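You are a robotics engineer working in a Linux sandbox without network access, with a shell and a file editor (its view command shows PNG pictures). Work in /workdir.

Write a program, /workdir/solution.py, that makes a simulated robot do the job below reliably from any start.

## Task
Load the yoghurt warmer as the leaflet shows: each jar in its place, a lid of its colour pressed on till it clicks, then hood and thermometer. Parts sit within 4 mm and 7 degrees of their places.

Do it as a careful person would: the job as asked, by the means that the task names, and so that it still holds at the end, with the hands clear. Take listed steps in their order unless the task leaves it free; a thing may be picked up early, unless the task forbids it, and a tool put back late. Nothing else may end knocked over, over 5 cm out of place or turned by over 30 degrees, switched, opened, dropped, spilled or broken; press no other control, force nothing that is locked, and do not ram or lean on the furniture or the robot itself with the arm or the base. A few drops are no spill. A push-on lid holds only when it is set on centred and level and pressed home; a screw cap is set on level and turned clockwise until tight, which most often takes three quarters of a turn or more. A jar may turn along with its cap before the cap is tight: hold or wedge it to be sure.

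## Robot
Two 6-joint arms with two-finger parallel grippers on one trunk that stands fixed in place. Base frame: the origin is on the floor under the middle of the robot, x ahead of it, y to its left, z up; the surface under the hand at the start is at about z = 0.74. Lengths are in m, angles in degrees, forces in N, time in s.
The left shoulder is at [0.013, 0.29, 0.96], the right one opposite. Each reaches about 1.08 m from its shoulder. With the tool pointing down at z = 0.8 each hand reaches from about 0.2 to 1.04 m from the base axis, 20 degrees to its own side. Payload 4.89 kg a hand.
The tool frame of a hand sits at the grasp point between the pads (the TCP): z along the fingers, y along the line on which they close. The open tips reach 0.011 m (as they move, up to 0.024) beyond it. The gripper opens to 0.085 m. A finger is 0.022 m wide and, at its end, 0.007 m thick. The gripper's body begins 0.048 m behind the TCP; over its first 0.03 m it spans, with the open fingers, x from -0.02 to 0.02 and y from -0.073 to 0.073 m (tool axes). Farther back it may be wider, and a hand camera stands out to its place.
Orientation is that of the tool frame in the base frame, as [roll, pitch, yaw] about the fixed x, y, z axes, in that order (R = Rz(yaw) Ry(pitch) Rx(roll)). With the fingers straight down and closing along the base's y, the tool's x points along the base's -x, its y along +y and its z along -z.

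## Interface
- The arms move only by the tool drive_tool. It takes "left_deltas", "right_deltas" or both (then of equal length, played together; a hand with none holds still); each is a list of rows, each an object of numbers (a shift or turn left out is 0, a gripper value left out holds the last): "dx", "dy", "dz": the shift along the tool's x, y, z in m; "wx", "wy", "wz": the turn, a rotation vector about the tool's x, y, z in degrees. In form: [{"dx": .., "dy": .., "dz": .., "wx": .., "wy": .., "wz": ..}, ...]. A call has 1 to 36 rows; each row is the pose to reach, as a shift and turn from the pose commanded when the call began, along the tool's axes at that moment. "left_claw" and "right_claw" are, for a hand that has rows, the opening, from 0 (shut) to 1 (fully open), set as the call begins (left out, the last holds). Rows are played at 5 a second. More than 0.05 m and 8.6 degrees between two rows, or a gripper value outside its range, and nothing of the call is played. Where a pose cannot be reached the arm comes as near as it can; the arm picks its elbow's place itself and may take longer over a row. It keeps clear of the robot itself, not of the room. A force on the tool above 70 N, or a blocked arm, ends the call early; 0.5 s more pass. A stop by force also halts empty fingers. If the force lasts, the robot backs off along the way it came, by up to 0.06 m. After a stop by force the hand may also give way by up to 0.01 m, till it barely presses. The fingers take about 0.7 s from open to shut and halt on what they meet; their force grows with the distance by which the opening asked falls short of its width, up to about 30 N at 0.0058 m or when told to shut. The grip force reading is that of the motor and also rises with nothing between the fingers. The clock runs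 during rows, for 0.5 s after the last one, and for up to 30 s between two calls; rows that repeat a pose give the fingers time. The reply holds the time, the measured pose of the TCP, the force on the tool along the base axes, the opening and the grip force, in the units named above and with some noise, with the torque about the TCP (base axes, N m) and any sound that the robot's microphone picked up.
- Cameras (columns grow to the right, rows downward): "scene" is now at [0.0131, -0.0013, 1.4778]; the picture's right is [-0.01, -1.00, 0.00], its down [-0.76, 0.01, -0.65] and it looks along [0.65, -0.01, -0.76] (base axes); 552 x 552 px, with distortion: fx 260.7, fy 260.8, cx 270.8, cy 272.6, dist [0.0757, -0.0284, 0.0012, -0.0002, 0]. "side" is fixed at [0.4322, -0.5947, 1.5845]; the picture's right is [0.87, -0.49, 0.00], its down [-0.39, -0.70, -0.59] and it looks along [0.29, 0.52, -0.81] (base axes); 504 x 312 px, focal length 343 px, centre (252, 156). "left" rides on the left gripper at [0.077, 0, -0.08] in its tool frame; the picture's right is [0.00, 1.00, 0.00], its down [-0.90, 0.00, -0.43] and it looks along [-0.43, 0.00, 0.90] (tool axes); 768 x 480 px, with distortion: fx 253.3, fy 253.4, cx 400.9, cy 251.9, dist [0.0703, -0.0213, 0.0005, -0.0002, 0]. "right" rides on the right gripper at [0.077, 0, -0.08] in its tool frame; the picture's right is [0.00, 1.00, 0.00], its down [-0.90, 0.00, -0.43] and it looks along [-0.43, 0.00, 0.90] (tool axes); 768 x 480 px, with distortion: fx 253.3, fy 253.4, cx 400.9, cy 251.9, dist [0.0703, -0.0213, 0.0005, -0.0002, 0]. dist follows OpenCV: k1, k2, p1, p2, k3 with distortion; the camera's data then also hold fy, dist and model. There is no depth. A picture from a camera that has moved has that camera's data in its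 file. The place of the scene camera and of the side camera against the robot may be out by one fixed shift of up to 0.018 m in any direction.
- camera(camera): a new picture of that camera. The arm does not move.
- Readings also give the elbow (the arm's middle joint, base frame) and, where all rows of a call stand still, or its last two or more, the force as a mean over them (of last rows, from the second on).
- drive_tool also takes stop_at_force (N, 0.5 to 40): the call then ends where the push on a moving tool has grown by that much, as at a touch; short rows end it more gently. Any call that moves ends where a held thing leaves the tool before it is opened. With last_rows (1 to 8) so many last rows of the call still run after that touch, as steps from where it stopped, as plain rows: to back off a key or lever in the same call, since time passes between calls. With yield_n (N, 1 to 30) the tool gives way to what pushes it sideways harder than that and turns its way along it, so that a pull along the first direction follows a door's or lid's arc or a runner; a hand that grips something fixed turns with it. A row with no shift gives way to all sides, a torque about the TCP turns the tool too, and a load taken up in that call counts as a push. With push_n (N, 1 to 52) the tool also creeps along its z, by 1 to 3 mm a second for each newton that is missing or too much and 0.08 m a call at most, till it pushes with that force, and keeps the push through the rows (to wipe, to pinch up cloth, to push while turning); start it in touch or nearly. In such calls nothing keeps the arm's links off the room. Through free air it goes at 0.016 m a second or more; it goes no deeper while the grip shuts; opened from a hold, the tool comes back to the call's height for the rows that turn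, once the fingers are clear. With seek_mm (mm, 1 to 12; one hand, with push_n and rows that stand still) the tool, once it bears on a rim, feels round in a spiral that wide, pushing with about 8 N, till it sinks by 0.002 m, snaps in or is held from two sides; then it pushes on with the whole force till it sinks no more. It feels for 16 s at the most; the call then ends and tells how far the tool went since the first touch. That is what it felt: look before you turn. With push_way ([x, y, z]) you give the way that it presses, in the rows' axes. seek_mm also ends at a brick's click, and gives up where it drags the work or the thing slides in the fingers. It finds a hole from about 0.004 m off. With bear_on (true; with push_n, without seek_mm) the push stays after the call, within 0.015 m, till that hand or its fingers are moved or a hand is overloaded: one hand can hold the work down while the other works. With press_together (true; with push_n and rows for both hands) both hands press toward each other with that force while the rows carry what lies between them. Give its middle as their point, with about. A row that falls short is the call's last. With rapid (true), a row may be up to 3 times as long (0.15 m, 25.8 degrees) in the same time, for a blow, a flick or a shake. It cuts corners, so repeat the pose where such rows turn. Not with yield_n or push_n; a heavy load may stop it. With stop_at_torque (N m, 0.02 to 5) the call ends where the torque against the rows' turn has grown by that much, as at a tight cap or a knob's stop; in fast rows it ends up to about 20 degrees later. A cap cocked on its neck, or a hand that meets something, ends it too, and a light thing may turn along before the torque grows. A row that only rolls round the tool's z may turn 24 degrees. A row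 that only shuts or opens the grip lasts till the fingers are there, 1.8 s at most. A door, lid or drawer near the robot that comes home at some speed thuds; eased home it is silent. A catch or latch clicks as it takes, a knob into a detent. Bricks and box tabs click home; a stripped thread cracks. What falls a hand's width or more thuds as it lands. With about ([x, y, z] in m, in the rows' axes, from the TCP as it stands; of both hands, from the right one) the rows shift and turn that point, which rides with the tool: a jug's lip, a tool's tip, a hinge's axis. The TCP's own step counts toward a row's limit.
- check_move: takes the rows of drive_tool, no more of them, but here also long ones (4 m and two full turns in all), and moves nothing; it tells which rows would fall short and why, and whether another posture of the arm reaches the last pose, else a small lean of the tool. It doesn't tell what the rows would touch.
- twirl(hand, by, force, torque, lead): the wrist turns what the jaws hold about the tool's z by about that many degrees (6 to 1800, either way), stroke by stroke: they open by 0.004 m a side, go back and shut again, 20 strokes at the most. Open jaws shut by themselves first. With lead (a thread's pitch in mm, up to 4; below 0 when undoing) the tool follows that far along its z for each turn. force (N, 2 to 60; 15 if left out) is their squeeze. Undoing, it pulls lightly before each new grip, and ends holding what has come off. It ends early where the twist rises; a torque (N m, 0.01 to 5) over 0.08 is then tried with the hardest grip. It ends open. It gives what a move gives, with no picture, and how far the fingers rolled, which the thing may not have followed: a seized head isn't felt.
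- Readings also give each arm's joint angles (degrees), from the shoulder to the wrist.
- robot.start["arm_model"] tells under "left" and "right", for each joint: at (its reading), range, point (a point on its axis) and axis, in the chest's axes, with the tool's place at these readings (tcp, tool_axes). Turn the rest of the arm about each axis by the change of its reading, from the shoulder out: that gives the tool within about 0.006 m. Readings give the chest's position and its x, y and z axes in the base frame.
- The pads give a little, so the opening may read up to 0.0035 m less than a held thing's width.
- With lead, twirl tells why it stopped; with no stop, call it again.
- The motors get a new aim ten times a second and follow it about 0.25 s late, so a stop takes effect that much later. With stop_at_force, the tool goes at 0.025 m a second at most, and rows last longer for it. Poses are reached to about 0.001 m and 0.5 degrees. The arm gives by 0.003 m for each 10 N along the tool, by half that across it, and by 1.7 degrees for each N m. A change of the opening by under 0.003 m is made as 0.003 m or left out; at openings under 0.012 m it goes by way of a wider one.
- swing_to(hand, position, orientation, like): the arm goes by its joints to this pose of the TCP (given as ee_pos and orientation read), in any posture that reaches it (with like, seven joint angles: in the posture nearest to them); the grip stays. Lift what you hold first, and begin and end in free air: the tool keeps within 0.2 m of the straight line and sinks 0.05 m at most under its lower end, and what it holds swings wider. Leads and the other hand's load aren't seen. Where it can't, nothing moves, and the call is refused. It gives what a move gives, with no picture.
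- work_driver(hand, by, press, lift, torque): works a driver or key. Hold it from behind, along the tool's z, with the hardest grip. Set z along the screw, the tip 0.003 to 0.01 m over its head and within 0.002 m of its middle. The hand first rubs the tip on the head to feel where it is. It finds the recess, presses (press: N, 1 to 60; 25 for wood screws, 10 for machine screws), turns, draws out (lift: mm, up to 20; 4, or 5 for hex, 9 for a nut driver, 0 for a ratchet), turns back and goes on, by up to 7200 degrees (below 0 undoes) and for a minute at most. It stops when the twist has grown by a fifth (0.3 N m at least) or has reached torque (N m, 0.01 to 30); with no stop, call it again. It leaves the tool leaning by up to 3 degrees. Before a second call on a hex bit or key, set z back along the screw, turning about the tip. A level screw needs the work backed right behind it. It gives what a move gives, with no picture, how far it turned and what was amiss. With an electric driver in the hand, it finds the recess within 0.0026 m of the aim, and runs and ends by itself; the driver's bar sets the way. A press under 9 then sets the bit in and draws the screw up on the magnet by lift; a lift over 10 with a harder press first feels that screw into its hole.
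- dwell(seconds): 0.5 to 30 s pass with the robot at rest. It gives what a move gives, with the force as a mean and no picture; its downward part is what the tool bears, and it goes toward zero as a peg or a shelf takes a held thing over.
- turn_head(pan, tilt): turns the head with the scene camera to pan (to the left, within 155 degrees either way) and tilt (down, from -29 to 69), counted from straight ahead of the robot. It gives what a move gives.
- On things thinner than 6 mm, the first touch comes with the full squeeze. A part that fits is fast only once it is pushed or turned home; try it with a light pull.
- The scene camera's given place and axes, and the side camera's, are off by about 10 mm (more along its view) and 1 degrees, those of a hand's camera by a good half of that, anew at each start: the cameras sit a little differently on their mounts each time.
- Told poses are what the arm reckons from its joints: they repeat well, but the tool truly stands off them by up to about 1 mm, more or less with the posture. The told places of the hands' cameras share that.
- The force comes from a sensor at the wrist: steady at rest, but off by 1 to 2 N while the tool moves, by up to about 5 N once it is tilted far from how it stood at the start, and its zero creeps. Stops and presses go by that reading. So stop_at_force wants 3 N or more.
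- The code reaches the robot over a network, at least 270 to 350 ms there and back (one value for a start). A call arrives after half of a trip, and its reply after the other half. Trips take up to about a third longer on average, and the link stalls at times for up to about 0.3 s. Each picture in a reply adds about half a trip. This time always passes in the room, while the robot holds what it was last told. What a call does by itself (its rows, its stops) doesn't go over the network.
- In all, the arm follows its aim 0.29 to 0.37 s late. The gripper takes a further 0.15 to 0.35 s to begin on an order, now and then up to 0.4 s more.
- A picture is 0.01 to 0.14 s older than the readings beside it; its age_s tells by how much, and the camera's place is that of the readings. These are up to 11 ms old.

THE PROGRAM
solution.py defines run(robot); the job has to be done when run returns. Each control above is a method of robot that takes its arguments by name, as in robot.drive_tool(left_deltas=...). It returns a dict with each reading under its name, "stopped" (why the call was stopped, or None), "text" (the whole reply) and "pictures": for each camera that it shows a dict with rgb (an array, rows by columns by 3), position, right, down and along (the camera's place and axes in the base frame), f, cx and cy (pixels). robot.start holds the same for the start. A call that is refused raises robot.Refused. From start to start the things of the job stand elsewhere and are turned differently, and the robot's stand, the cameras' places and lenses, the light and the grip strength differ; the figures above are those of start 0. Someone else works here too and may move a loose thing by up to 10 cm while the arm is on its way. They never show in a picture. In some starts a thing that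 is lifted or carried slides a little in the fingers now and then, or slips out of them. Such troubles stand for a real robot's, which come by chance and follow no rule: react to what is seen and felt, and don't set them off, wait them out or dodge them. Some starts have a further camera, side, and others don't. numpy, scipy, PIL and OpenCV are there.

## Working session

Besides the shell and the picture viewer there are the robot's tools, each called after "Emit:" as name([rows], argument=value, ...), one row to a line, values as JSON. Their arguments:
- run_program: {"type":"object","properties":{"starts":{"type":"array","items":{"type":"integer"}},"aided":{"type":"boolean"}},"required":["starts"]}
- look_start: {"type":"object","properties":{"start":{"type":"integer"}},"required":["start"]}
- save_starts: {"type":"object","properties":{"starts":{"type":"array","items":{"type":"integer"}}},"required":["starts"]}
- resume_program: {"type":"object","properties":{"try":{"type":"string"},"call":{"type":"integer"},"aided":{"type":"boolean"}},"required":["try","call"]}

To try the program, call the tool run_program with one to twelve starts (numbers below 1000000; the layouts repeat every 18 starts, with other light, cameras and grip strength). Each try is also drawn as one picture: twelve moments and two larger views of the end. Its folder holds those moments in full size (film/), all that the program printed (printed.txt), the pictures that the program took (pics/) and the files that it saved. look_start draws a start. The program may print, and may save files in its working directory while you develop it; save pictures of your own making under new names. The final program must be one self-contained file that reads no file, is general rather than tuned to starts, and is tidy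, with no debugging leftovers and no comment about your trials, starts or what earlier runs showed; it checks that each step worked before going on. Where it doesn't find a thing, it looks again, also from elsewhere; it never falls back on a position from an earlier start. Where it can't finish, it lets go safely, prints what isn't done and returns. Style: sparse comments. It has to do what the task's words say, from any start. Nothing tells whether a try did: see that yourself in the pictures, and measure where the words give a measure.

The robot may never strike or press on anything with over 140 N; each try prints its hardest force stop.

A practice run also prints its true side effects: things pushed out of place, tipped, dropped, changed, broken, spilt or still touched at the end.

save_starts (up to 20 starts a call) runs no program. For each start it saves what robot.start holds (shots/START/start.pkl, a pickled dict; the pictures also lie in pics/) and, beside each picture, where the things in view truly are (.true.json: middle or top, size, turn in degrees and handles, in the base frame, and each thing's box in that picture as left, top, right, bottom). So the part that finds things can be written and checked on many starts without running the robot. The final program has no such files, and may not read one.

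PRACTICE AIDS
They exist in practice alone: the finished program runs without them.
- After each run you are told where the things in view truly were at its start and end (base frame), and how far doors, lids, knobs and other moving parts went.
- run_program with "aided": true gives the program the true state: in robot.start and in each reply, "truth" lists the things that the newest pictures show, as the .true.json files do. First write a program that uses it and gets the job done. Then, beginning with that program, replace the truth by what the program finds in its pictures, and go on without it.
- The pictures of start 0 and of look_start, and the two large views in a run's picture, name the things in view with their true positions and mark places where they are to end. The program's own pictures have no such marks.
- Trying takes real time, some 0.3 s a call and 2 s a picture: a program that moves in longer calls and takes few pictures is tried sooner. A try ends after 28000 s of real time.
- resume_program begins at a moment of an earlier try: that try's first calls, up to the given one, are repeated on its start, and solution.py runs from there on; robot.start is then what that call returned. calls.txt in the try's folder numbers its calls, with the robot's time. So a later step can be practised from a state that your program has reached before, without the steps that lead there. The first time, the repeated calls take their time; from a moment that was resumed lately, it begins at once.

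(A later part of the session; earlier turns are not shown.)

```bash
cd /workdir && cat s1_vision.py
```

```text
"""Loads the yoghurt warmer: rack, jars, lids, hood, thermometer."""
from collections import namedtuple
from contextlib import suppress
from copy import copy
from dataclasses import dataclass
from functools import lru_cache
from itertools import cycle, islice, permutations, product
from operator import itemgetter

import cv2
import numpy as np
from scipy.optimize import least_squares
from scipy.spatial.transform import Rotation

MM = 0.001
TABLE = 0.74
UP = np.array([0.0, 0.0, 1.0])
FIRST = itemgetter(0)
COLOURS = ("white", "green", "purple")
HUES = dict(zip(COLOURS, ("grey", "green", "purple")))

# Heights count from a part's own foot.
WARMER_FLOOR, WARMER_LEDGE, WARMER_TOP = 10 * MM, 44 * MM, 50.8 * MM
RACK_PLATE, POST_TOP, POST_OFFSET = 21 * MM, 58 * MM, 36 * MM
HOLE_PITCH, HOLE_ROW = 72 * MM, 37 * MM
JAR_TOP, LID_TOP, LID_SEAT = 57.8 * MM, 12.4 * MM, 50 * MM
JAR_RADIUS, LID_RADIUS = 25 * MM, 27 * MM
YOGHURT_PROFILE = np.array([(22.8, 2.5), (22.8, 44), (20, 51.6)]) * MM
HOOD_TOP, KNOB_TOP = 38.2 * MM, 62 * MM
DIAL_RADIUS, DIAL_HALF, STEM_END, STEM_WIDTH = 18 * MM, 6.5 * MM, 65.5 * MM, 5 * MM
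BLOCK_TOP = 55 * MM
LEAFLET_HALF, LEAFLET_SLANT, LEAFLET_SLOPE = 0.21, 0.3, 60


def turn(axis, degrees):
    return Rotation.from_euler(axis, degrees, degrees=True).as_matrix()


def wrap(degrees, period=360.0):
    return (degrees + period / 2) % period - period / 2


def length(vectors):
    return np.linalg.norm(vectors, axis=-1)


def unit(vectors):
    return vectors / length(vectors)[..., None]


class Frame:
    """A rigid pose; calling it maps local points into the parent frame."""

    def __init__(self, origin, axes=np.eye(3)):
        self.origin, self.axes = np.array(origin, float), axes

    def __call__(self, points):
        return np.asarray(points) @ self.axes.T + self.origin

    def __matmul__(self, other):
        return Frame(self(other.origin), self.axes @ other.axes)

    def inverse(self):
        return Frame(-self.origin @ self.axes, self.axes.T)

    @property
    def xy(self):
        return self.origin[:2]

    @property
    def yaw(self):
        return np.degrees(np.arctan2(self.axes[1, 0], self.axes[0, 0]))

    @property
    def lean(self):
        return np.degrees(np.arccos(min(abs(self.axes[2, 2]), 1)))

    @property
    def rotation(self):
        return Rotation.from_matrix(self.axes).as_rotvec(degrees=True)

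    def shifted(self, shift):
        return Frame(self.origin + shift, self.axes)

    def spun(self, degrees):
        return Frame(self.origin, turn("z", degrees) @ self.axes)


def flat(xy, height=0.0, yaw=0.0):
    return Frame([xy[0], xy[1], TABLE + height], turn("z", yaw))


# ---------------------------------------------------------------- pictures

def tip_reach(opening):
    """How far the fingertips stand out beyond the TCP."""
    return np.sqrt(0.057 ** 2 - (opening / 2 - 0.006) ** 2) - 0.0328


def lattice(xs, ys, zs):
    return np.stack(np.meshgrid(xs, ys, zs, indexing="ij"), -1).reshape(-1, 3)


def tool_frame(reply, side):
    return Frame(reply[side + "_ee_pos"], turn("xyz", reply[side + "_orientation"]))


def log_tones(picture):
    """Log brightness, red against green, blue against green."""
    smooth = cv2.GaussianBlur(np.float32(picture["rgb"]), (0, 0), 0.7)
    red, green, blue = cv2.split(np.log(smooth + 8))
    return cv2.merge([(red + green + blue) / 3, red - green, blue - green])


def table_grey(picture):
    some = log_tones(picture)[:280:3, ::3].reshape(-1, 3)
    dull = (abs(some[:, 1] - 0.07) < 0.2) & (abs(some[:, 2] + 0.1) < 0.25)
    return np.median(some[dull & (some[:, 0] > 3.9)], axis=0)


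class View:
    """A hand camera's picture, in tones relative to the table's grey."""

    def __init__(self, reply, side, mount, grey):
        self.picture = picture = reply["pictures"][side]
        axes = np.column_stack([picture["right"], picture["down"], picture["along"]])
        self.told = Frame(picture["position"], Rotation.from_matrix(axes).as_matrix())
        self.tool = tool_frame(reply, side)
        self.opening = reply[side + "_grip_width"]
        self.grey = grey
        self.remount(mount)

    def camera_with(self, mount):
        return self.told @ Frame(mount[:3], Rotation.from_rotvec(mount[3:]).as_matrix())

    def remount(self, mount):
        """Applies the camera's mounting error and blanks out the gripper."""
        self.camera = self.camera_with(mount)
        half, tip = self.opening / 2, tip_reach(self.opening)
        pad = lattice([-0.011, 0.011], [half, half + 0.012], [tip - 0.045, tip])
        link = np.r_[lattice([-0.017, 0.017], [half - 0.001, half + 0.026], [tip - 0.041]),
                     lattice([-0.02, 0.02], [0.012, 0.073], [-0.07])]
        palm = lattice([-0.02, 0.02], [0, 0.04], [-0.07, -0.047])
        self.image = log_tones(self.picture) - self.grey
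        for part, mirror in product((pad, link, palm), (1, -1)):
            self.blank(self.tool(part * [1, mirror, 1]))

    def blank(self, corners):
        hull = cv2.convexHull(np.int32(self.project(corners)))
        cv2.fillConvexPoly(self.image, hull, (np.nan,) * 3)
        cv2.polylines(self.image, [hull], True, (np.nan,) * 3, 6)

    def without(self, things):
        """A copy in which these things are blanked out."""
        view = copy(self)
        view.image = self.image.copy()
        for thing in things:
            for solid in thing.kind.solids:
                view.blank(thing.pose(solid.points))
        return view

    def project(self, points, camera=None):
        camera, lens = camera or self.camera, self.picture
        local = (points - camera.origin) @ camera.axes
        depth = np.maximum(local[..., 2], 0.005)
        x, y = local[..., 0] / depth, local[..., 1] / depth
        k1, k2, p1, p2, k3 = lens.get("dist", np.zeros(5))
        r2 = np.minimum(x * x + y * y, 3.0)
        gain = 1 + r2 * (k1 + r2 * (k2 + r2 * k3))
        u = x * gain + 2 * p1 * x * y + p2 * (r2 + 2 * x * x)
        v = y * gain + 2 * p2 * x * y + p1 * (r2 + 2 * y * y)
        return np.stack([lens["f"] * u + lens["cx"] - 0.5,
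                         lens.get("fy", lens["f"]) * v + lens["cy"] - 0.5], -1)

    def sample(self, points):
        """Tones at a 2-D array of points; NaN where they are out of sight."""
        return cv2.remap(self.image, np.float32(self.project(points)), None,
                         cv2.INTER_LINEAR, borderValue=(np.nan,) * 3)


# ---------------------------------------------------------------- outlines

def ramp(value, low, high):
    return np.clip((value - low) / (high - low), 0, 1)


TINTS = {
    "white": lambda v, r, b: ramp(v, 0.05, 0.25) * ramp(abs(r) + abs(b), 0.35, 0.2),
    "green": lambda v, r, b: ramp(np.minimum(-b, -2 * r), 0.1, 0.25),
    "purple": lambda v, r, b: ramp(np.minimum(b, 2 * r), 0.08, 0.2),
    "blue": lambda v, r, b: ramp(np.minimum(b, -r), 0.18, 0.32),
    "teal": lambda v, r, b: ramp(-r - 2 * abs(b - 0.1), 0.15, 0.35),
    "wood": lambda v, r, b: ramp(np.minimum(r, -b), 0.08, 0.18),
    "clear": lambda v, r, b: ramp(b - r, 0.04, 0.14) * ramp(abs(r) + abs(b), 0.6, 0.4),
    "grey": lambda v, r, b: ramp(abs(r) + abs(b), 0.25, 0.12),
}


def tint(name, tones):
    return TINTS[name](tones[..., 0], tones[..., 1], tones[..., 2])


def dot(a, b):
    return np.einsum("...i,...i", a, b)


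def border(name):
    """Cue for a step in colour that has the named tint on its inner side."""
    def cue(inner, _, outer):
        step = inner - outer
        size = np.maximum(step[..., 0], 0) if name == "white" else np.sqrt(dot(step, step))
        return tint(name, inner) * size
    return cue


def excess(inner, middle, outer):
    """What is left of a thin line's colour after taking away any blend of its two sides."""
    span, offset = outer - inner, middle - inner
    return offset - span * np.clip(dot(offset, span) / (dot(span, span) + 1e-6), 0, 1)[..., None]


def streak(*tones):
    return 2 * length(excess(*tones))


def glass_streak(*tones):
    rest = excess(*tones)
    return 2 * np.maximum(rest[..., 0], 0) + 4 * np.maximum(rest[..., 2] - rest[..., 1], 0)


def bright_streak(inner, middle, outer):
    return 2 * np.maximum(middle[..., 0] - np.maximum(inner[..., 0], outer[..., 0]), 0)


def brighter(inner, _, outer):
    return np.maximum(inner[..., 0] - outer[..., 0], 0)


def shade(_, middle, outer):
    return 1.5 * np.maximum(outer[..., 0] - middle[..., 0], 0)


def bluer(inner, _, outer):
    step = inner - outer
    return (1.5 * np.maximum(step[..., 2] - step[..., 1], 0) * tint("clear", inner)
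            * ramp(step[..., 0], -0.6, -0.35))


# An edge is probed `gap` to either side of its points, along their outward normals.
# Where it faces the camera, the outline runs `wall` lower and `flare` farther out.
Edge = namedtuple("Edge", "points normals cue gap wall flare", defaults=[0, 0])


def ring(radius, height, cue, gap=0.6 * MM, centre=(0, 0), count=64):
    angles = np.linspace(0, 2 * np.pi, count, endpoint=False)
    normals = np.c_[np.cos(angles), np.sin(angles), np.zeros(count)]
    return Edge(normals * radius + [*centre, height], normals, cue, gap)


def line(start, end, height, cue, gap=0.6 * MM, count=24):
    along = unit(np.subtract(end, start, dtype=float))
    points = np.linspace([*start, height], [*end, height], count + 2)[1:-1]
    return Edge(points, np.tile([along[1], -along[0], 0], (count, 1)), cue, gap)


def joined(edges):
    return edges[0]._replace(points=np.concatenate([e.points for e in edges]),
                             normals=np.concatenate([e.normals for e in edges]))


def rectangle(a, b, height, cue, gap=0.6 * MM, count=24):
    corners = [(-a, -b), (a, -b), (a, b), (-a, b)]
    return joined([line(corners[i - 1], corners[i], height, cue, gap, count) for i in range(4)])


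HOLES = [(column * HOLE_PITCH, row * HOLE_ROW) for column in (-1, 0, 1) for row in (-1, 1)]
LID_SIDE = {c: [ring(26.3 * MM, LID_TOP, border(hue))._replace(wall=12.4 * MM)]
            for c, hue in HUES.items()}
LID = {**LID_SIDE, "white": [ring(26.5 * MM, LID_TOP, border("white"))]}
RIM = {c: [ring(21.45 * MM, JAR_TOP, streak if c == "purple" else glass_streak, 2 * MM, count=96)]
       for c in COLOURS}
JAR = {c: [ring(21.5 * MM, 50 * MM, border(c), 7 * MM),
           ring(20.5 * MM, 50 * MM, border(c), 3 * MM, count=32)] for c in COLOURS}
YOGHURT = {c: [ring(20 * MM, 51.6 * MM, border(hue))._replace(wall=49 * MM, flare=2.4 * MM)]
           for c, hue in HUES.items()}
WARMER = [rectangle(116.8 * MM, 81.8 * MM, WARMER_TOP, bright_streak, 2.2 * MM, 40)]
RACK = [joined([rectangle(108.5 * MM, 73.5 * MM, RACK_PLATE, border("blue"))._replace(wall=2 * MM)]
               + [ring(-26.2 * MM, RACK_PLATE, None, centre=h, count=32) for h in HOLES])]
KNOB = [ring(13.4 * MM, KNOB_TOP, border("teal"), count=48)._replace(wall=20 * MM),
        ring(-3.2 * MM, KNOB_TOP - 3.3 * MM, brighter, count=24)]
HOOD = [rectangle(113.8 * MM, 78.9 * MM, HOOD_TOP, bluer, 1 * MM, 40)] + KNOB
BLOCK = [rectangle(25 * MM, 28 * MM, BLOCK_TOP, border("wood"), count=10)]
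PAGE = Frame([0, 0, 6 * MM], turn("y", -LEAFLET_SLOPE))
LEAFLET = ([line((0, LEAFLET_HALF), (0, -LEAFLET_HALF), PAGE.origin[2], border("white"), 2 * MM)]
           + [Edge(PAGE([[up, s * LEAFLET_HALF, 0] for s in (-1, 1)] * 3),
                   np.array([[0.0, s, 0] for s in (-1, 1)] * 3), border("white"), 2 * MM)
              for up in (0.02, 0.08, 0.15, 0.23)])
STEM = line((DIAL_HALF + MM, 0), (STEM_END, 0), 0, bright_streak, 3.5 * MM, 20)
DIAL_SIDES = joined([line((x, -x), (x, x), 17.5 * MM, brighter, MM, 6)
                     for x in (-DIAL_HALF, DIAL_HALF)])
DIAL_GLINT = line((0, -5 * MM), (0, 5 * MM), 17.5 * MM, bright_streak, 9 * MM, 8)
DIAL_FACE = [ring(16.5 * MM, 0, brighter, MM)]
DIAL_SHADOW = ring(20 * MM, -DIAL_RADIUS, shade, 20 * MM, count=12)


# ---------------------------------------------------------------- finding

def sweep(views, shape, centre, reach, yaws=(0,), height=0.0, step=2 * MM, slack=0):
    """Scores a level shape at each place and turn; gives the best score and turn per place."""
    margin = int(max(length(e.points[:, :2]).max() for e in shape) / step) + 2
    rows, columns = (2 * np.ceil(np.broadcast_to(reach, 2) / step) + 1).astype(int)
    xs, ys = (c + (np.arange(n + 2 * margin) - n // 2 - margin) * step
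              for c, n in zip(centre, (rows, columns)))
    grow = np.ones((2 * slack + 1,) * 2, np.uint8)
    layers = []
    for edge in shape:
        plane = lattice(xs, ys, [TABLE + height + edge.points[0, 2]]).reshape(len(xs), -1, 3)
        total = np.zeros((16, len(xs), len(ys)), np.float32)
        weights = np.zeros_like(total)
        gap = np.hypot(edge.gap / step, 1.3)
        for view in views:
            middle = np.concatenate([view.sample(strip) for strip in np.array_split(plane, 8)])
            weight = np.float32(unit(view.camera.origin - plane)[..., 2] ** 4)
            for k, angle in enumerate(np.arange(8) * np.pi / 8):
                sides = [cv2.warpAffine(middle, np.array([[1, 0, s * np.sin(angle)],
                                                          [0, 1, s * np.cos(angle)]]),
                                        (len(ys), len(xs)), borderMode=cv2.BORDER_REPLICATE)
                         for s in (gap, -gap)]
                for way, (inner, outer) in ((k, sides), (k + 8, sides[::-1])):
                    cue = edge.cue(inner, middle, outer)
                    seen = ~np.isnan(cue)
                    cue = np.where(seen, cue * cue / (cue * cue + 0.03), 0)
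                    total[way] += weight * cv2.dilate(cue, grow) * seen
                    weights[way] += weight * seen
        layers.append(total / (weights + 0.02 * len(views)))
    best = np.zeros((rows, columns), np.float32)
    best_yaw = np.zeros_like(best)
    for yaw in yaws:
        score, axes = np.zeros_like(best), turn("z", yaw)
        for edge, layer in zip(shape, layers):
            cells = np.rint(edge.points @ axes.T / step).astype(int) + margin
            normals = edge.normals @ axes.T
            ways = np.rint(np.arctan2(normals[:, 1], normals[:, 0]) * 8 / np.pi).astype(int)
            for (i, j, _), k in zip(cells, ways):
                score += layer[k, i:i + rows, j:j + columns]
        best_yaw[score > best] = yaw
        best = np.maximum(best, score)
    places = lattice(xs[margin:-margin], ys[margin:-margin], [TABLE + height])
    return best.ravel() / sum(len(e.points) for e in shape), places, best_yaw.ravel()


def peaks(swept, count=1, apart=0.04):
    """The best separate (score, pose) pairs of a sweep."""
    scores, places, yaws = swept
    found = []
    for _ in range(count):
        i = scores.argmax()
        found.append((scores[i], Frame(places[i], turn("z", yaws[i]))))
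        scores = np.where(length(places - places[i]) < apart, 0, scores)
    return found


def outline(view, edge, pose):
    facing = dot(pose.inverse()(view.camera.origin) - edge.points, edge.normals) > 0
    foot = edge.points + edge.normals * edge.flare - UP * edge.wall
    return edge._replace(points=np.where(facing[:, None], foot, edge.points))


def trace(view, edge, pose, reach):
    """Follows each normal to the strongest cue: pixel, pixel-to-metre normal, found, visible."""
    step = 0.2 * MM
    n, gap = int(reach / step), int(round(edge.gap / step))
    points, normals = pose(edge.points), edge.normals @ pose.axes.T
    tangents = np.cross(pose.axes[:, 2], normals)
    probes = points[:, None] + normals[:, None] * np.arange(-n - gap, n + gap + 1)[:, None] * step
    tones = sum(view.sample(probes + tangents[:, None] * s * MM) for s in (-0.6, 0, 0.6)) / 3
    cue = edge.cue(tones[:, :-2 * gap], tones[:, gap:-gap], tones[:, 2 * gap:])
    steep = unit(view.camera.origin - points) @ pose.axes[:, 2] > 0.25
    visible = steep & ~np.isnan(cue).any(axis=1)
    cue = np.nan_to_num(cue)
    offsets = np.arange(-n, n + 1) * step
    top = (cue * (1 - 0.3 * (offsets / reach) ** 2)).argmax(axis=1)
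    strength = cue[np.arange(len(cue)), top]
    crest = np.maximum(cue - 0.7 * strength[:, None], 0)
    crest *= abs(offsets - offsets[top, None]) < 1.1 * MM
    shift = crest @ offsets / (crest.sum(axis=1) + 1e-9)
    hits = points + normals * shift[:, None]
    pixels = view.project(hits)
    across = (view.project(hits + tangents * MM) - pixels)[:, ::-1] * [1, -1]
    across *= MM / (dot(view.project(hits + normals * MM) - pixels, across)[:, None] + 1e-12)
    return pixels, across, visible & (strength > 0.05) & (top > 0) & (top < 2 * n), visible


# Freedoms of a fit: how far a pose may stray, along and about the pivot's axes (mm, degrees).
SLIDE, LEVEL = (20, 20, 0, 0, 0, 0), (20, 20, 0, 0, 0, 10)
FREE, TIGHT = (4, 4, 4, 3, 3, 2), (0.3, 0.3, 0, 0, 0, 0.3)
Fit = namedtuple("Fit", "pose support seen")


def fit(views, shape, pose, freedom=LEVEL, reaches=(4, 2.5, 1.6), pivot=None):
    """Draws an outline onto the pictures; support is the share of its visible part that matches."""
    spread = np.r_[np.multiply(freedom[:3], MM), np.radians(freedom[3:])]
    free = np.flatnonzero(spread)
    pivot = pivot or Frame(pose(np.concatenate([e.points for e in shape]).mean(axis=0)))
    local = pivot.inverse() @ pose

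    def moved(values):
        change = np.zeros(6)
        change[free] = values * spread[free]
        return pivot @ Frame(change[:3], Rotation.from_rotvec(change[3:]).as_matrix()) @ local

    def misses(values):
        frame = moved(values)
        return np.concatenate([dot(view.project(frame(points)) - pixels, across)[found]
                               for view, points, pixels, across, found, _ in traces])

    values = np.zeros(len(free))
    for reach in reaches:
        edges = [(view, outline(view, edge, moved(values))) for view in views for edge in shape]
        traces = [(view, edge.points, *trace(view, edge, moved(values), reach * MM))
                  for view, edge in edges]
        for scale in np.array([0.5, 0.3, 0.2, 0.2]) * reach * MM:
            miss = misses(values)
            slopes = np.array([(misses(values + 1e-3 * e) - miss) / 1e-3
                               for e in np.eye(len(free))])
            weighted = slopes / (1 + (miss / scale) ** 2) ** 2 / (0.7 * MM) ** 2
            values = values - np.linalg.solve(weighted @ slopes.T + np.eye(len(free)),
                                              weighted @ miss + values)
    visible = np.concatenate([t[-1] for t in traces])
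    matched = np.sum(abs(misses(values)) < 0.35 * reaches[-1] * MM)
    return Fit(moved(values), matched / max(visible.sum(), 0.2 * len(visible)), visible.mean())


def locate(view, shape, pose, reach, freedom, swing=0, coarse=None):
    """Finds a shape near its expected pose in one close picture."""
    yaws = pose.yaw + np.arange(-swing, swing + 0.5, 1.0)
    swept = sweep([view], coarse or shape, pose.xy, reach, yaws, pose.origin[2] - TABLE, 1.5 * MM)
    return fit([view], shape, peaks(swept)[0][1], freedom, (4, 4, 2.5, 1.6))


def calibrate(views, marks, mount, reach):
    """The mounting error that makes round things (coarse shape, shape, pose) agree in all views."""
    sightings = []
    for view in views:
        for i, (coarse, shape, pose) in enumerate(marks):
            top = UP * shape[0].points[0, 2]
            sight = view.camera.origin - pose(top)
            if unit(sight)[2] < 0.6 or np.isnan(view.sample(pose(top)[None, None])).any():
                continue
            found = locate(view, shape, pose, reach, (20, 20, 20, 0, 0, 0), coarse=coarse)
            if found.support > 0.6 and found.seen > 0.8:
                sightings.append((view, i, top[2], view.project(found.pose(top))))

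    def misses(values):
        cameras = {view: view.camera_with(values[:6]) for view in views}
        shifts = values[6:].reshape(-1, 2)
        errors = [view.project(np.r_[marks[i][2].xy + shifts[i], TABLE + top], cameras[view])
                  - pixel for view, i, top, pixel in sightings]
        return np.concatenate(errors + [values[:6] * 15, values[6:]])

    values = np.r_[mount, np.zeros(2 * len(marks))]
    for loss in ("soft_l1", "cauchy"):
        values = least_squares(misses, values, loss=loss, f_scale=0.5, x_scale=MM).x
    for view in views:
        view.remount(values[:6])
    return values[:6]


def read_plan(views, leaflet):
    """The colour for each hole, from the leaflet's view from above; None if it is unreadable."""
    discs = np.array([[0.0635 + 0.395 * y, -0.1515 - 0.395 * x, 0] for x, y in HOLES])
    shifts = lattice(*[np.arange(-12, 13, 2) * MM] * 2, [0])
    probes = shifts[:, None, None] + discs[:, None] + ring(5 * MM, 0, None, count=8).points
    readings = []
    for view in views:
        tones = view.sample((leaflet @ PAGE)(probes).reshape(-1, 8, 3)).reshape(probes.shape)
        match = {colour: np.nan_to_num(tint(printed, tones)).mean(axis=2)
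                 for colour, printed in HUES.items()}
        readings += [(np.prod([match[c][:, i] for i, c in enumerate(plan)], axis=0).max(), plan)
                     for plan in set(permutations(COLOURS * 2))]
    score, plan = max(readings)
    return plan if score > 0.3 else None


def face_panel(views, warmer):
    """The warmer's pose turned so that its teal panel is on the -y wall."""
    wall = lattice(np.linspace(-0.06, 0.06, 25), [-0.083], np.linspace(0.014, 0.032, 5))

    def evidence(pose):
        shares = [np.nan_to_num(tint("teal", view.sample(pose(wall)[None]))).mean()
                  for view in views
                  if unit(pose.inverse()(view.camera.origin) - wall.mean(axis=0))[1] < -0.2]
        return max(shares, default=0.05)

    return max(warmer, warmer.spun(180), key=evidence)


# ---------------------------------------------------------------- finding fallen parts

# A crease lies on a body's outline wherever just one of its two faces looks at the camera.
Crease = namedtuple("Crease", "points first second cue gap backed")


def lathe(profile, cue, gap=0.0):
    """The creases of a convex round body, from (radius, height) pairs going up."""
    out = ring(1, 0, None, count=24).normals
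    (radius, low), (_, high) = profile[:2]
    facets = [out @ turn("z", angle) for angle in (-7.5, 7.5)]
    parts = [(out * radius + UP * z, *facets) for z in np.arange(low + 3 * MM, high, 6 * MM)]
    slopes = [(1, 0), *np.diff(profile, axis=0), (-1, 0)]
    faces = [unit(out * rise - UP * run) for run, rise in slopes]
    parts += [(out * r + UP * z, *pair) for (r, z), *pair in zip(profile, faces, faces[1:]) if r]
    return Crease(*map(np.concatenate, zip(*parts)), cue, gap, False)


def drum(radius, low, high, cue, gap=0.0):
    return lathe([(radius, low), (radius, high)], cue, gap)


def blade(edge, face=UP):
    """A flat edge as a crease that the body hides from behind."""
    points, bevel = edge.points[::3], edge.normals[::3] / 50
    return Crease(points, bevel + face, bevel - face, edge.cue, edge.gap, True)


def leanings(most, step, spins=(0,)):
    angles = [(spin - way, lean, way) for lean in range(0, most + 1, step) for spin in spins
              for way in np.arange(0, 360, step / max(np.sin(np.radians(lean)), 0.01))]
    return Rotation.from_euler("zyz", angles, degrees=True).as_rotvec()


def blotches(views, hue, centre, reach, size):
    """Scores places in the space over the table by how surely all views show the hue there."""
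    step = 5 * MM
    xs, ys = (np.arange(c - r, c + r, step) for c, r in zip(centre, reach))
    places = lattice(xs, ys, TABLE + np.arange(8, 120, 10) * MM)
    total, weights = 0, 0.02 * len(views)
    for view in views:
        share = np.concatenate([tint(hue, view.sample(strip[None])[0])
                                for strip in np.split(places, len(xs))])
        weight = unit(view.camera.origin - places)[:, 2] ** 4 * ~np.isnan(share)
        total, weights = total + weight * np.nan_to_num(share), weights + weight
    scores = (total / weights).reshape(len(xs), len(ys), -1) ** 3
    return cv2.GaussianBlur(scores, (0, 0), size / 6 / step).ravel(), places, np.zeros(len(places))


def match(views, crease, origins, axes, gap):
    """For each pose, how well the crease's share of the outline shows in the views."""
    total, count = np.zeros((2, len(origins)))
    for view in views:
        eyes = np.einsum("ni,nij->nj", view.camera.origin - origins, axes)
        a, b = (eyes @ face.T - dot(crease.points, face) for face in (crease.first, crease.second))
        n, p = np.nonzero(a * b < 0)
        if not len(n):
            continue
        normals = unit(crease.first[p] * abs(b[n, p, None]) + crease.second[p] * abs(a[n, p, None]))
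        probes = np.stack([crease.points[p] + normals * side * max(gap, crease.gap)
                           for side in (-1, 0, 1)], axis=1)
        tones = view.sample(probes @ axes[n].transpose(0, 2, 1) + origins[n, None])
        cue = np.where(crease.backed & (b[n, p] > 0), 0.1, crease.cue(*tones.transpose(1, 0, 2)))
        total += np.bincount(n, np.nan_to_num(cue * cue / (cue * cue + 0.03)), len(origins))
        count += np.bincount(n, 1 - 0.7 * np.isnan(cue), len(origins))
    return total / np.maximum(count, 1)


def tumble(views, creases, place, turns):
    """The best (score, pose) of a body near a place, climbing from each of these turns."""
    middle = creases[0].points.mean(axis=0)
    size = np.mean([length(crease.points - middle).mean() for crease in creases])

    def poses(guesses):
        axes = Rotation.from_rotvec(guesses[:, 3:] / size).as_matrix()
        return guesses[:, :3] - axes @ middle, axes

    def winners(trials, gap):
        batches = map(poses, np.array_split(trials.reshape(-1, 6), trials.size // 1800 + 1))
        scores = np.hstack([[match(views, c, *batch, gap) for c in creases] for batch in batches])
        scores = np.average(scores, 0, [3, 2][:len(creases)]).reshape(len(trials), -1)
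        order = np.argsort(-scores.max(axis=1))
        return trials[order, scores.argmax(axis=1)[order]], scores.max()

    offsets = lattice(*[np.arange(-24, 25, 8) * MM] * 3)
    starts = np.broadcast_arrays(place + offsets[length(offsets) < 0.026], turns[:, None] * size)
    guesses, score = winners(np.concatenate(starts, axis=-1), 7 * MM)
    moves = np.r_[np.zeros((1, 6)), np.eye(6), -np.eye(6)]
    for gap, keep in ((5 * MM, 120), (3 * MM, 60), (2 * MM, 20), (1.2 * MM, 6)):
        for stride in np.linspace(1, 0.3, 9) * gap:
            guesses, score = winners(guesses[:keep, None] + moves * stride, gap)
    origins, axes = poses(guesses)
    return score, Frame(origins[0], axes[0])


def squared(pose, middle, rest_lean, former):
    """A round body's pose with y level, and with its axis upright or level where it nearly is."""
    x, y, z = pose.axes[:, 2]
    lean = np.degrees(np.arctan2(np.hypot(x, y), z))
    if abs(wrap(lean, 90)) < 7:
        lean = 90 * round(lean / 90)
    if lean % 180 == 0:
        x, y, _ = np.cross(former.axes[:, 1], UP)
    axes = turn("yz", [lean - rest_lean, np.degrees(np.arctan2(y, x))])
    return Frame(pose(middle) - axes @ middle, axes)
```

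```bash
cd /workdir && cat s2_arm.py; cat t41.py t42.py; cat state.py
```

```text
# ---------------------------------------------------------------- parts

DOWN = np.diag([-1.0, 1.0, -1.0])
CAMERA = np.array([0.077, 0.0, -0.08])
FULL_OPENING = 0.0853


def hand_axes(yaw, tilt=0):
    return turn("yz", [-tilt, yaw]) @ DOWN


class Solid:
    """An upright box or cylinder, for keeping clear and for masking."""

    def __init__(self, half, low, high, frame=Frame([0, 0, 0])):
        self.frame = frame @ Frame(UP * (low + high) / 2)
        self.radius = half if np.isscalar(half) else 0
        self.half = np.r_[np.broadcast_to(half, 2) - self.radius, (high - low) / 2]
        if self.radius:
            points = [ring(half, s * self.half[2], None, count=16).points for s in (-1, 1)]
        else:
            points = [lattice(*[np.linspace(-1, 1, 5)] * 2, [-1, 1]) * self.half]
        self.points = self.frame(np.concatenate(points))

    def distance(self, points):
        outside = np.maximum(abs(self.frame.inverse()(points)) - self.half, 0)
        return np.hypot(np.maximum(length(outside[:, :2]) - self.radius, 0), outside[:, 2])


def walls(a, b, thickness, top):
    t = thickness / 2
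    return [Solid(half, 0, top, Frame(np.multiply(middle, s))) for s in (-1, 1)
            for half, middle in (((t, b), (a - t, 0, 0)), ((a, t), (0, b - t, 0)))]


Grip = namedtuple("Grip", "tool width anchor depth")


def grips(anchor, depth, width, yaws=range(0, 360, 15), tilts=(0, 12, 22, 32, 42, -22, -42)):
    """Tool poses that hold a part at `anchor`, with the fingertips `depth` below it."""
    found = []
    for yaw, tilt in product(yaws, tilts):
        axes = hand_axes(yaw, tilt)
        dip = depth * abs(axes[2, 2]) + 0.011 * abs(axes[2, 0]) - depth
        origin = anchor - axes[:, 2] * (tip_reach(width) - depth) + UP * dip
        found.append(Grip(Frame(origin, axes), width, anchor, depth))
    return found


def regrips(stance, found):
    """Grips laid out for a part in that stance, in the part's own frame."""
    back = stance.inverse()
    return [grip._replace(tool=back @ grip.tool, anchor=back(grip.anchor)) for grip in found]


def on_side(radius, top):
    return Frame([-top / 2, 0, radius], turn("y", 90))


def side_grips(height, depth, radius):
    return regrips(on_side(radius, 2 * height),
                   grips(UP * radius, depth, 2 * radius, (0, 180), range(-42, 43, 14)))


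def round_grips(height, depth, radius, top):
    """Grips across a round part that stands upright, lies on its side or stands on its head."""
    on_head = grips(UP * height, depth, 2 * radius, (0, 180), range(-42, 43, 14))
    return (grips(UP * height, depth, 2 * radius) + side_grips(top / 2, 0.014, radius)
            + regrips(Frame(UP * top, DOWN), on_head))


@dataclass(eq=False)
class Kind:
    name: str
    shape: list
    solids: list
    least: float            # the sweep score from which it counts as seen
    yaws: range = range(1)  # the turns that look different
    coarse: list = None
    in_hand: list = None
    hue: str = None
    creases: list = None
    grips: list = None
    rest: float = 0.0       # height of its origin when it lies on the table
    rest_lean: float = 0.0  # how far the z axis of its creases then leans
    on_side: Frame = None
    steepest: float = 25.0  # how far the hand may lean while fitting it
    wide: bool = False


POSTS = [(-POST_OFFSET, 0, 0), (POST_OFFSET, 0, 0)]
LEAFLET_KIND = Kind(
    "leaflet", LEAFLET,
    [Solid((LEAFLET_SLANT / 2, LEAFLET_HALF + 5 * MM), -0.01, 0.004,
           PAGE @ Frame([LEAFLET_SLANT / 2, 0, 0])),
     Solid((0.08, LEAFLET_HALF), 0, 0.008, Frame([0.08, 0, 0]))],
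    0.3, range(-40, 41))
WARMER_KIND = Kind(
    "warmer", WARMER,
    [Solid((0.118, 0.083), 0, WARMER_FLOOR)] + walls(0.118, 0.083, 0.008, WARMER_LEDGE)
    + walls(0.118, 0.083, 0.004, WARMER_TOP),
    0.18, range(0, 180, 2))
BLOCK_KIND = Kind("block", BLOCK, [Solid((0.026, 0.029), 0, BLOCK_TOP)], 0.4, range(0, 180, 6))
RACK_KIND = Kind(
    "rack", RACK,
    [Solid((0.1085, 0.0735), 0, RACK_PLATE)] + [Solid(0.008, 0, POST_TOP, Frame(p)) for p in POSTS],
    0.4, range(0, 180, 3), steepest=35, wide=True, hue="blue", creases=[blade(RACK[0])],
    grips=[g for p in POSTS for g in grips(p + UP * 0.045, 0.02, 0.015)])
HOOD_KIND = Kind(
    "hood", HOOD, [Solid((0.114, 0.079), 0, HOOD_TOP), Solid(0.014, HOOD_TOP, KNOB_TOP)],
    0.28, range(0, 180, 2), steepest=35, wide=True, grips=grips(UP * 0.058, 0.016, 0.028),
    hue="teal", creases=[drum(13.4 * MM, HOOD_TOP, KNOB_TOP, border("teal")), blade(HOOD[0])])
LID_PINCHES = regrips(on_side(LID_RADIUS, LID_TOP), grips(UP * 0.048, 0.009, LID_TOP, (90, 270)))
LID_KINDS = {c: Kind(
    c + " lid", LID[c], [Solid(LID_RADIUS, 0, LID_TOP)], 0.5, in_hand=LID_SIDE[c], hue=c,
    creases=[drum(26.5 * MM, 0, LID_TOP, border(hue)), blade(ring(-22.5 * MM, 0, brighter), -UP)],
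    on_side=Frame([LID_RADIUS, 0, LID_RADIUS], turn("y", 90)),
    grips=round_grips(0.012, 0.01, LID_RADIUS, LID_TOP) + LID_PINCHES)
    for c, hue in HUES.items()}
JAR_KINDS = {c: Kind(
    c + " jar", RIM[c], [Solid(JAR_RADIUS, 0, JAR_TOP)], 0.45, coarse=JAR[c], hue=c,
    creases=[lathe(YOGHURT_PROFILE, border(hue), 2.5 * MM), blade(RIM[c][0])],
    on_side=on_side(JAR_RADIUS, JAR_TOP), in_hand=RIM[c] + YOGHURT[c],
    grips=(round_grips(0.042, 0.014, JAR_RADIUS, JAR_TOP)
           + side_grips(0.04, 0.006, JAR_RADIUS) + side_grips(0.012, 0.006, JAR_RADIUS)))
    for c, hue in HUES.items()}
THERMOMETER_KIND = Kind(
    "thermometer", [STEM, DIAL_SIDES],
    [Solid(radius, -DIAL_HALF, end, Frame([0, 0, 0], turn("y", 90)))
     for radius, end in ((DIAL_RADIUS, DIAL_HALF), (STEM_WIDTH / 2, STEM_END))],
    0.2, range(0, 360, 4), [STEM, DIAL_GLINT, DIAL_SHADOW], rest=DIAL_RADIUS, rest_lean=90,
    steepest=50,
    creases=[drum(DIAL_RADIUS, -DIAL_HALF, DIAL_HALF, border("grey")),
             drum(0, DIAL_HALF, STEM_END, streak, 4 * MM)],
    grips=(grips(np.zeros(3), 0.013, 0.036, (180,), (-45,))
           + grips(np.zeros(3), 0.013, 0.036, (0, 180), (0, 15, -15, 30, -30))
           + [grip for aside in (0, -0.009, 0.009) for grip in
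              grips(np.array([0, aside, 0.014]), 0.009, 0.015, (90, 270), (0, 15, -15, 30, -30))]
           + [grip for along in (0.025, 0.05) for grip in
              grips(np.array([along, 0, 0]), 0.007, STEM_WIDTH, (0, 180), range(-45, 46, 15))]
           + regrips(Frame([0, 0, 0], turn("y", -90)),
                     grips(UP * DIAL_HALF, 0.0105, 0.036, (0, 180), (42, -42)))))


class Thing:
    """A thing on the table or, once it is fitted, riding on its host."""

    def __init__(self, kind):
        self.kind, self.host, self.local = kind, None, None
        self.points = np.concatenate([solid.points for solid in kind.solids])

    @property
    def pose(self):
        return self.host.pose @ self.local if self.host else self.local

    @pose.setter
    def pose(self, pose):
        self.local = self.host.pose.inverse() @ pose if self.host else pose

    @property
    def upset(self):
        return self.pose.axes[2, 2] < np.cos(np.radians(4))

    @property
    def astray(self):
        return self.upset or self.pose.origin[2] > TABLE + self.kind.rest + 4 * MM

    @property
    def middle(self):
        return self.kind.creases[0].points.mean(axis=0)

    def move_to(self, host, pose):
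        self.host = host
        self.pose = pose

    def distance(self, points):
        local = self.pose.inverse()(points)
        return np.min([solid.distance(local) for solid in self.kind.solids], axis=0)


# ---------------------------------------------------------------- arms

class Mishap(Exception):
    """A step did not go as expected."""


@lru_cache(maxsize=64)
def hand_points(opening):
    half, tip = opening / 2, tip_reach(opening)
    parts = [lattice([-0.011, 0, 0.011], [half, half + 0.007 + up / 8], [tip - up])
             for up in np.linspace(0, 0.036, 5)]
    parts += [lattice([-0.017, 0, 0.017], half + np.linspace(0, 0.026, 3), [tip - 0.041]),
              lattice([-0.02, 0.02], np.linspace(0.008, 0.073, 5), [-0.048]),
              lattice(np.linspace(-0.056, 0.1, 8), [0.015, 0.045], [-0.08, -0.12])]
    return np.concatenate([part * [1, mirror, 1] for part in parts for mirror in (1, -1)])


class Arm:
    def __init__(self, robot, side):
        self.robot, self.side, self.sign = robot, side, 1 if side == "left" else -1
        self.shoulder = np.array([0.06, 0.42 * self.sign, 0.96])
        self.home = Frame([0.42, 0.62 * self.sign, 1.07], hand_axes(0))
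        self.mount, self.grey = np.zeros(6), None
        self.held, self.grip, self.clicked = None, None, False
        self.read(robot.start)
        self.aim, self.samples = self.pose, 1

    def read(self, reply):
        self.readings, self.pose = reply, tool_frame(reply, self.side)
        self.opening = reply[self.side + "_grip_width"]

    def ask(self, control, **arguments):
        try:
            reply = control(**arguments)
        except self.robot.Refused as refusal:
            raise Mishap(f"the robot refused a call ({refusal})") from refusal
        self.clicked |= "snap" in str(reply.get("heard"))
        return reply

    @property
    def parked(self):
        return length(self.pose.origin - self.home.origin) < 0.02

    def wrist(self, tool):
        """For a tool pose: the arm's heading, its stretch, the last joint's angle, wrist points."""
        x, _, z = tool.axes.T
        centre = tool.origin - 0.242 * z
        out = centre - self.shoulder
        heading = (np.arctan2(out[1], out[0])
                   + self.sign * np.arcsin(min(0.133 / length(out[:2]), 1)))
        left = np.array([-np.sin(heading), np.cos(heading), 0])
        axis = unit(np.cross(z, left))
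        bend = centre - 0.1 * axis
        forearm = bend + 0.133 * self.sign * left
        roll = np.degrees(np.arccos(np.clip(-x @ axis, -1, 1)))
        points = np.array([centre + 0.11 * z, centre + 0.05 * z, centre, bend, forearm])
        return np.degrees(heading), length(forearm - self.shoulder), roll, points

    def effort(self, tool):
        """How awkward a pose is; infinite out of reach."""
        if tool.axes[2, 2] > -0.5 or abs(tool.axes[2, 1]) > 0.4:
            return np.inf
        _, stretch, roll, _ = self.wrist(tool)
        if not 0.25 < stretch < 0.806 or roll > 155:
            return np.inf
        return tool.lean / 20 + (roll / 130) ** 2 + ramp(stretch, 0.77, 0.806) ** 2

    def path(self, start, goal, step):
        """Poses between two tool poses, turning the way that the last joint allows."""
        ends = []
        for tool in (start, goal):
            roll, pitch, yaw = Rotation.from_matrix(tool.axes @ DOWN).as_euler("xyz", degrees=True)
            heading = self.wrist(tool)[0]
            ends.append(np.r_[tool.origin, roll, pitch, heading + wrap(yaw - heading)])
        change = ends[1] - ends[0]
        count = int(max(length(change[:3]) / step, length(change[3:]) / 7)) + 1
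        return [Frame(p[:3], turn("xyz", p[3:]) @ DOWN) for p in np.linspace(*ends, count + 1)[1:]]

    def drive(self, poses, **options):
        steps = [self.aim.inverse() @ pose for pose in poses]
        rows = [dict(zip(("dx", "dy", "dz", "wx", "wy", "wz"), np.r_[s.origin, s.rotation].tolist()))
                for s in steps]
        reply = self.ask(self.robot.drive_tool, **{self.side + "_deltas": rows}, **options)
        self.read(reply)
        self.aim = Frame(poses[-1].origin, Rotation.from_matrix(poses[-1].axes).as_matrix())
        stopped = reply["stopped"] or ""
        if "as much as was asked" in stopped:
            self.aim.origin[2] = self.pose.origin[2]
        if ("push_n" in options or "measured" in stopped
                or length(self.aim.origin - self.pose.origin) > 3 * MM
                or length((self.aim.inverse() @ self.pose).rotation) > 2):
            self.aim, self.samples = self.pose, 0
        if self.held and (self.opening < self.grip.width - 8 * MM or "left the tool" in stopped):
            thing = self.release()
            thing.pose = None
            raise Mishap(f"the {thing.kind.name} slipped out of the fingers")
        return stopped

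    def follow(self, poses):
        """Free-air moves, which also refine the estimate of the commanded pose."""
        for i in range(0, len(poses), 22):
            batch = poses[i:i + 22]
            if self.drive(batch + batch[-1:]):
                return False
            self.samples += 1
            error, gain = self.aim.inverse() @ self.pose, max(1 / self.samples, 0.1)
            spin = Rotation.from_rotvec(error.rotation * gain, degrees=True).as_matrix()
            self.aim = self.aim @ Frame(error.origin * gain, spin)
        return length(self.pose.origin - poses[-1].origin) < 3 * MM

    def move(self, goal, step=0.025):
        for _ in range(3):
            if self.follow(self.path(self.aim, goal, step)):
                return
        raise Mishap(f"the {self.side} arm is held up")

    def lower(self, goal, force=5, step=5 * MM, beyond=0.0):
        """Goes down until it touches something; returns the height left to the goal."""
        poses = self.path(self.aim, goal.shifted(-UP * beyond), step)
        for i in range(0, len(poses), 36):
            if self.drive(poses[i:i + 36], stop_at_force=force):
                break
        return self.pose.origin[2] - goal.origin[2]

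    def feel(self, goal, force=5, beyond=10 * MM):
        return self.lower(goal, force, 2.5 * MM, beyond)

    def press(self, poses, force):
        self.drive(poses, push_n=force, push_way=(-UP @ self.aim.axes).tolist())

    def jaws(self, opening):
        self.drive([self.aim] * 2, **{self.side + "_claw": float(ramp(opening, 0, FULL_OPENING))})

    def release(self):
        thing, self.held = self.held, None
        thing.move_to(None, thing.pose)
        return thing

    def picture(self):
        return {**self.readings, **self.ask(self.robot.camera, camera=self.side)}

    def view(self, reply=None):
        return View(reply or self.picture(), self.side, self.mount, self.grey)

    def body(self, tool, opening=None):
        """Points on the hand and on what it holds."""
        points = hand_points(round(opening or self.opening, 3))
        return tool(np.r_[points, self.held.local(self.held.points)] if self.held else points)
from mc import *
L=layouts();j,tasks=make(L[12],0);t=j.rack
import state
k=state.job('035_start12',100);t.pose=k.rack.pose;j=k;t=j.rack;tasks=next(j.steps(COLOURS*2))
print(t.pose.axes)
P=j.free_places(t,[t.pose.yaw]);print(len(P),[p.xy.round(2).tolist() for p in P[:10]])
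print(sum(j.strain(a,t,t.pose,g)<np.inf for a in j.arms for g in t.kind.grips))
print(j.outline[:,0]*1e3)
from pv import *
r=Run('035_start16');p=np.array([.765,.134,.798]);ns=[n for n in r.pics if 958<n<1045];ims=[]
for n in ns:
    v=r.view(n)
    if length(v.camera.xy-p[:2])<.13: ims.append(crop(v,p,75,S=2));print(n,end=' ')
print(r.truth(ns[10],'lid',p)[1])
mont(ims[:10],'v/a.png',cols=5,scale=1,rot=True)
"""job(RUN,CALL): a Job of the current core in the state of that run"""
import subprocess,pickle,os,shutil,rp
from core import *
def job(run,N):
    d=rp.rundir(str(run));cache='/tmp/state_%s_%d.pkl'%(os.path.basename(d),N)
    if not os.path.exists(cache):
        shutil.copy('solution.py','/tmp/keep.py');subprocess.run(['python','resume.py',str(run),str(N),'sn1.py']);shutil.copy('/tmp/keep.py','solution.py')
    S=pickle.load(open(cache,'rb'))
    j=Job(rp.Replay(d))
    for t,(h,l) in zip(j.things,S['things']):
        t.host=None if h is None else j.things[h];t.local=l and Frame(l[0],np.array(l[1]))
    j.fitted=[j.things[i] for i in S['fitted']];j.outline=np.float32(S['outline'])
    for a,(m,g) in zip(j.arms,S['arms']): a.mount=np.array(m);a.grey=np.float32(g)
    return j
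```

View /workdir/start0/pics/000_scene.png

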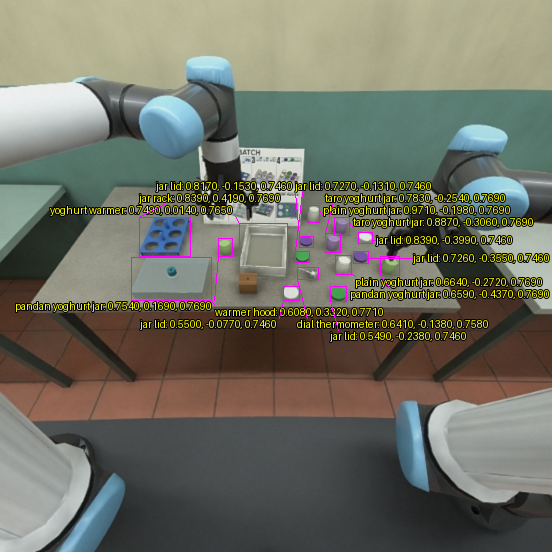

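```bash
cd /workdir && cat mc.py && ls runs | tail -15 && ls -la runs/035_start12 runs/035_start16 | head -40; OMP_NUM_THREADS=1 timeout 550 python t41.py 2>&1 | tail -20
```

```text
"""Monte Carlo: a part is moved by <=10cm, close to other things; is there a plan?"""
import re,glob,sys,pickle,time
import core
from core import *
np.set_printoptions(precision=1,suppress=True,linewidth=170)
class R:
    Refused=ZeroDivisionError
    start=pickle.load(open('shots/15/start.pkl','rb'))
def layouts():
    out={}
    for f in sorted(glob.glob('runs/*/log.txt')):
        n=int(f.split('start')[1].split('/')[0])%18
        L=[l for l in open(f) if l.startswith('  spot')]
        if len(L)>2 and 'warmer' in L[1] and 'leaflet' in L[1] and 'NONE' not in L[1]+L[2]:
            out[n]=[[float(x) for x in m.split()] for m in re.findall(r'\[([^]]*)\]',L[1]+L[2])]
    return out
def make(P,stage):
    j=Job(R)
    for a in j.arms: a.pose=a.aim=a.home
    for t,p in zip(j.things,P): t.pose=flat(np.array(p[:2])/1e3,t.kind.rest,p[2])
    j.outline=cv2.convexHull(np.float32([t.pose.xy for t in j.standing()]))
    for i,tasks in enumerate(j.steps(COLOURS*2)):
        if i==stage: return j,tasks
        for task in tasks:
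            t=next(t for t in j.things if t.kind is task.kind and t not in j.fitted)
            t.move_to(task.host,task.host.pose@task.seat);j.fitted.append(t)
def dense(t):
    pts=[]
    for s in t.kind.solids:
        if s.radius: pts+=[s.frame(ring(s.radius,z,None,count=32).points) for z in np.linspace(-1,1,7)*s.half[2]]
        else: pts+=[s.frame(lattice(*[np.linspace(-1,1,21)]*2,[-1,0,1])*s.half)]
    return np.concatenate(pts)
def way(j,t,task):
    j.strains.clear()
    p=j.plan(t,t.pose,j.goals(task),t.kind.steepest)
    if p.cost>9:
        r=j.plan_relay(t,j.goals(task))
        if r.cost<p.cost: return 'relay',r
    return ('direct' if p.thing else 'NONE'),p
if __name__=='__main__':
    L=layouts();stage=int(sys.argv[1]);N=int(sys.argv[2]);near=float(sys.argv[3]);rng=np.random.default_rng(1);cnt={}
    print(sorted(L))
    for n,P in sorted(L.items()):
        j,tasks=make(P,stage)
        for k in range(N):
            task=tasks[rng.integers(len(tasks))];t=[t for t in j.things if t.kind is task.kind][rng.integers(1+(stage in(1,2)))];old=t.pose;D=dense(t)
            for _ in range(300):
                a=rng.uniform(0,7);p=old.shifted(np.r_[np.cos(a),np.sin(a),0]*rng.uniform(.02,.1)).spun(rng.uniform(-180,180) if stage==4 else rng.uniform(-40,40))
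                g=j.gap(p(D),t)
                if .001<g<near: break
            else: continue
            t.pose=p;w,pl=way(j,t,task);cnt[w]=cnt.get(w,0)+1
            if w=='NONE': print(n,t.kind.name,p.origin*1e3,'%.0f gap %.0f'%(p.yaw,g*1e3),flush=True)
            t.pose=old
    print(cnt)
031_start44
031_start45
031_start46
031_start47
032_start42
032_start46
033_start36
034_start12
034_start14
034_start15
034_start16
035_start12
035_start15
035_start16
035_start17
runs/035_start12:
total 62052
drwxr-xr-x   4 agent agent     4096 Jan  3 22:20 .
drwxr-xr-x 103 agent agent     4096 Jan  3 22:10 ..
-rw-r--r--   1 agent agent     5614 Jan  1  1970 calls.txt
drwxr-xr-x   2 agent agent     4096 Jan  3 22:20 film
-rw-r--r--   1 agent agent  1118928 Jan  1  1970 film.png
-rw-r--r--   1 agent agent    19576 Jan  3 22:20 log.txt
drwxr-xr-x   2 agent agent    12288 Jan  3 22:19 pics
-rw-r--r--   1 agent agent      399 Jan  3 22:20 printed.txt
-rw-r--r--   1 agent agent 62275289 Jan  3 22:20 rec.pkl
-rw-r--r--   1 agent agent    81058 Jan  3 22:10 solution.py

runs/035_start16:
total 251184
drwxr-xr-x   4 agent agent      4096 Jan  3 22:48 .
drwxr-xr-x 103 agent agent      4096 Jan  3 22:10 ..
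-rw-r--r--   1 agent agent     30763 Jan  1  1970 calls.txt
drwxr-xr-x   2 agent agent      4096 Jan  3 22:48 film
-rw-r--r--   1 agent agent   1095839 Jan  1  1970 film.png
-rw-r--r--   1 agent agent     95856 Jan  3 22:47 log.txt
drwxr-xr-x   2 agent agent     36864 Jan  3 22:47 pics
-rw-r--r--   1 agent agent       603 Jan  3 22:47 printed.txt
-rw-r--r--   1 agent agent 255834708 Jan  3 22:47 rec.pkl
-rw-r--r--   1 agent agent     81058 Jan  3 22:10 solution.py
[[-0.1 -1.  -0. ]
 [ 1.  -0.1  0.2]
 [-0.2  0.   1. ]]
0 []
247
[[1066.8 -174.4]
 [ 980.4  245.6]
 [ 862.8  507.2]
 [ 675.6  536. ]
 [ 639.6  368. ]
 [ 625.2  219.2]
 [ 613.2  -11.2]
 [ 687.6 -229.6]
 [ 870.  -244. ]]
```

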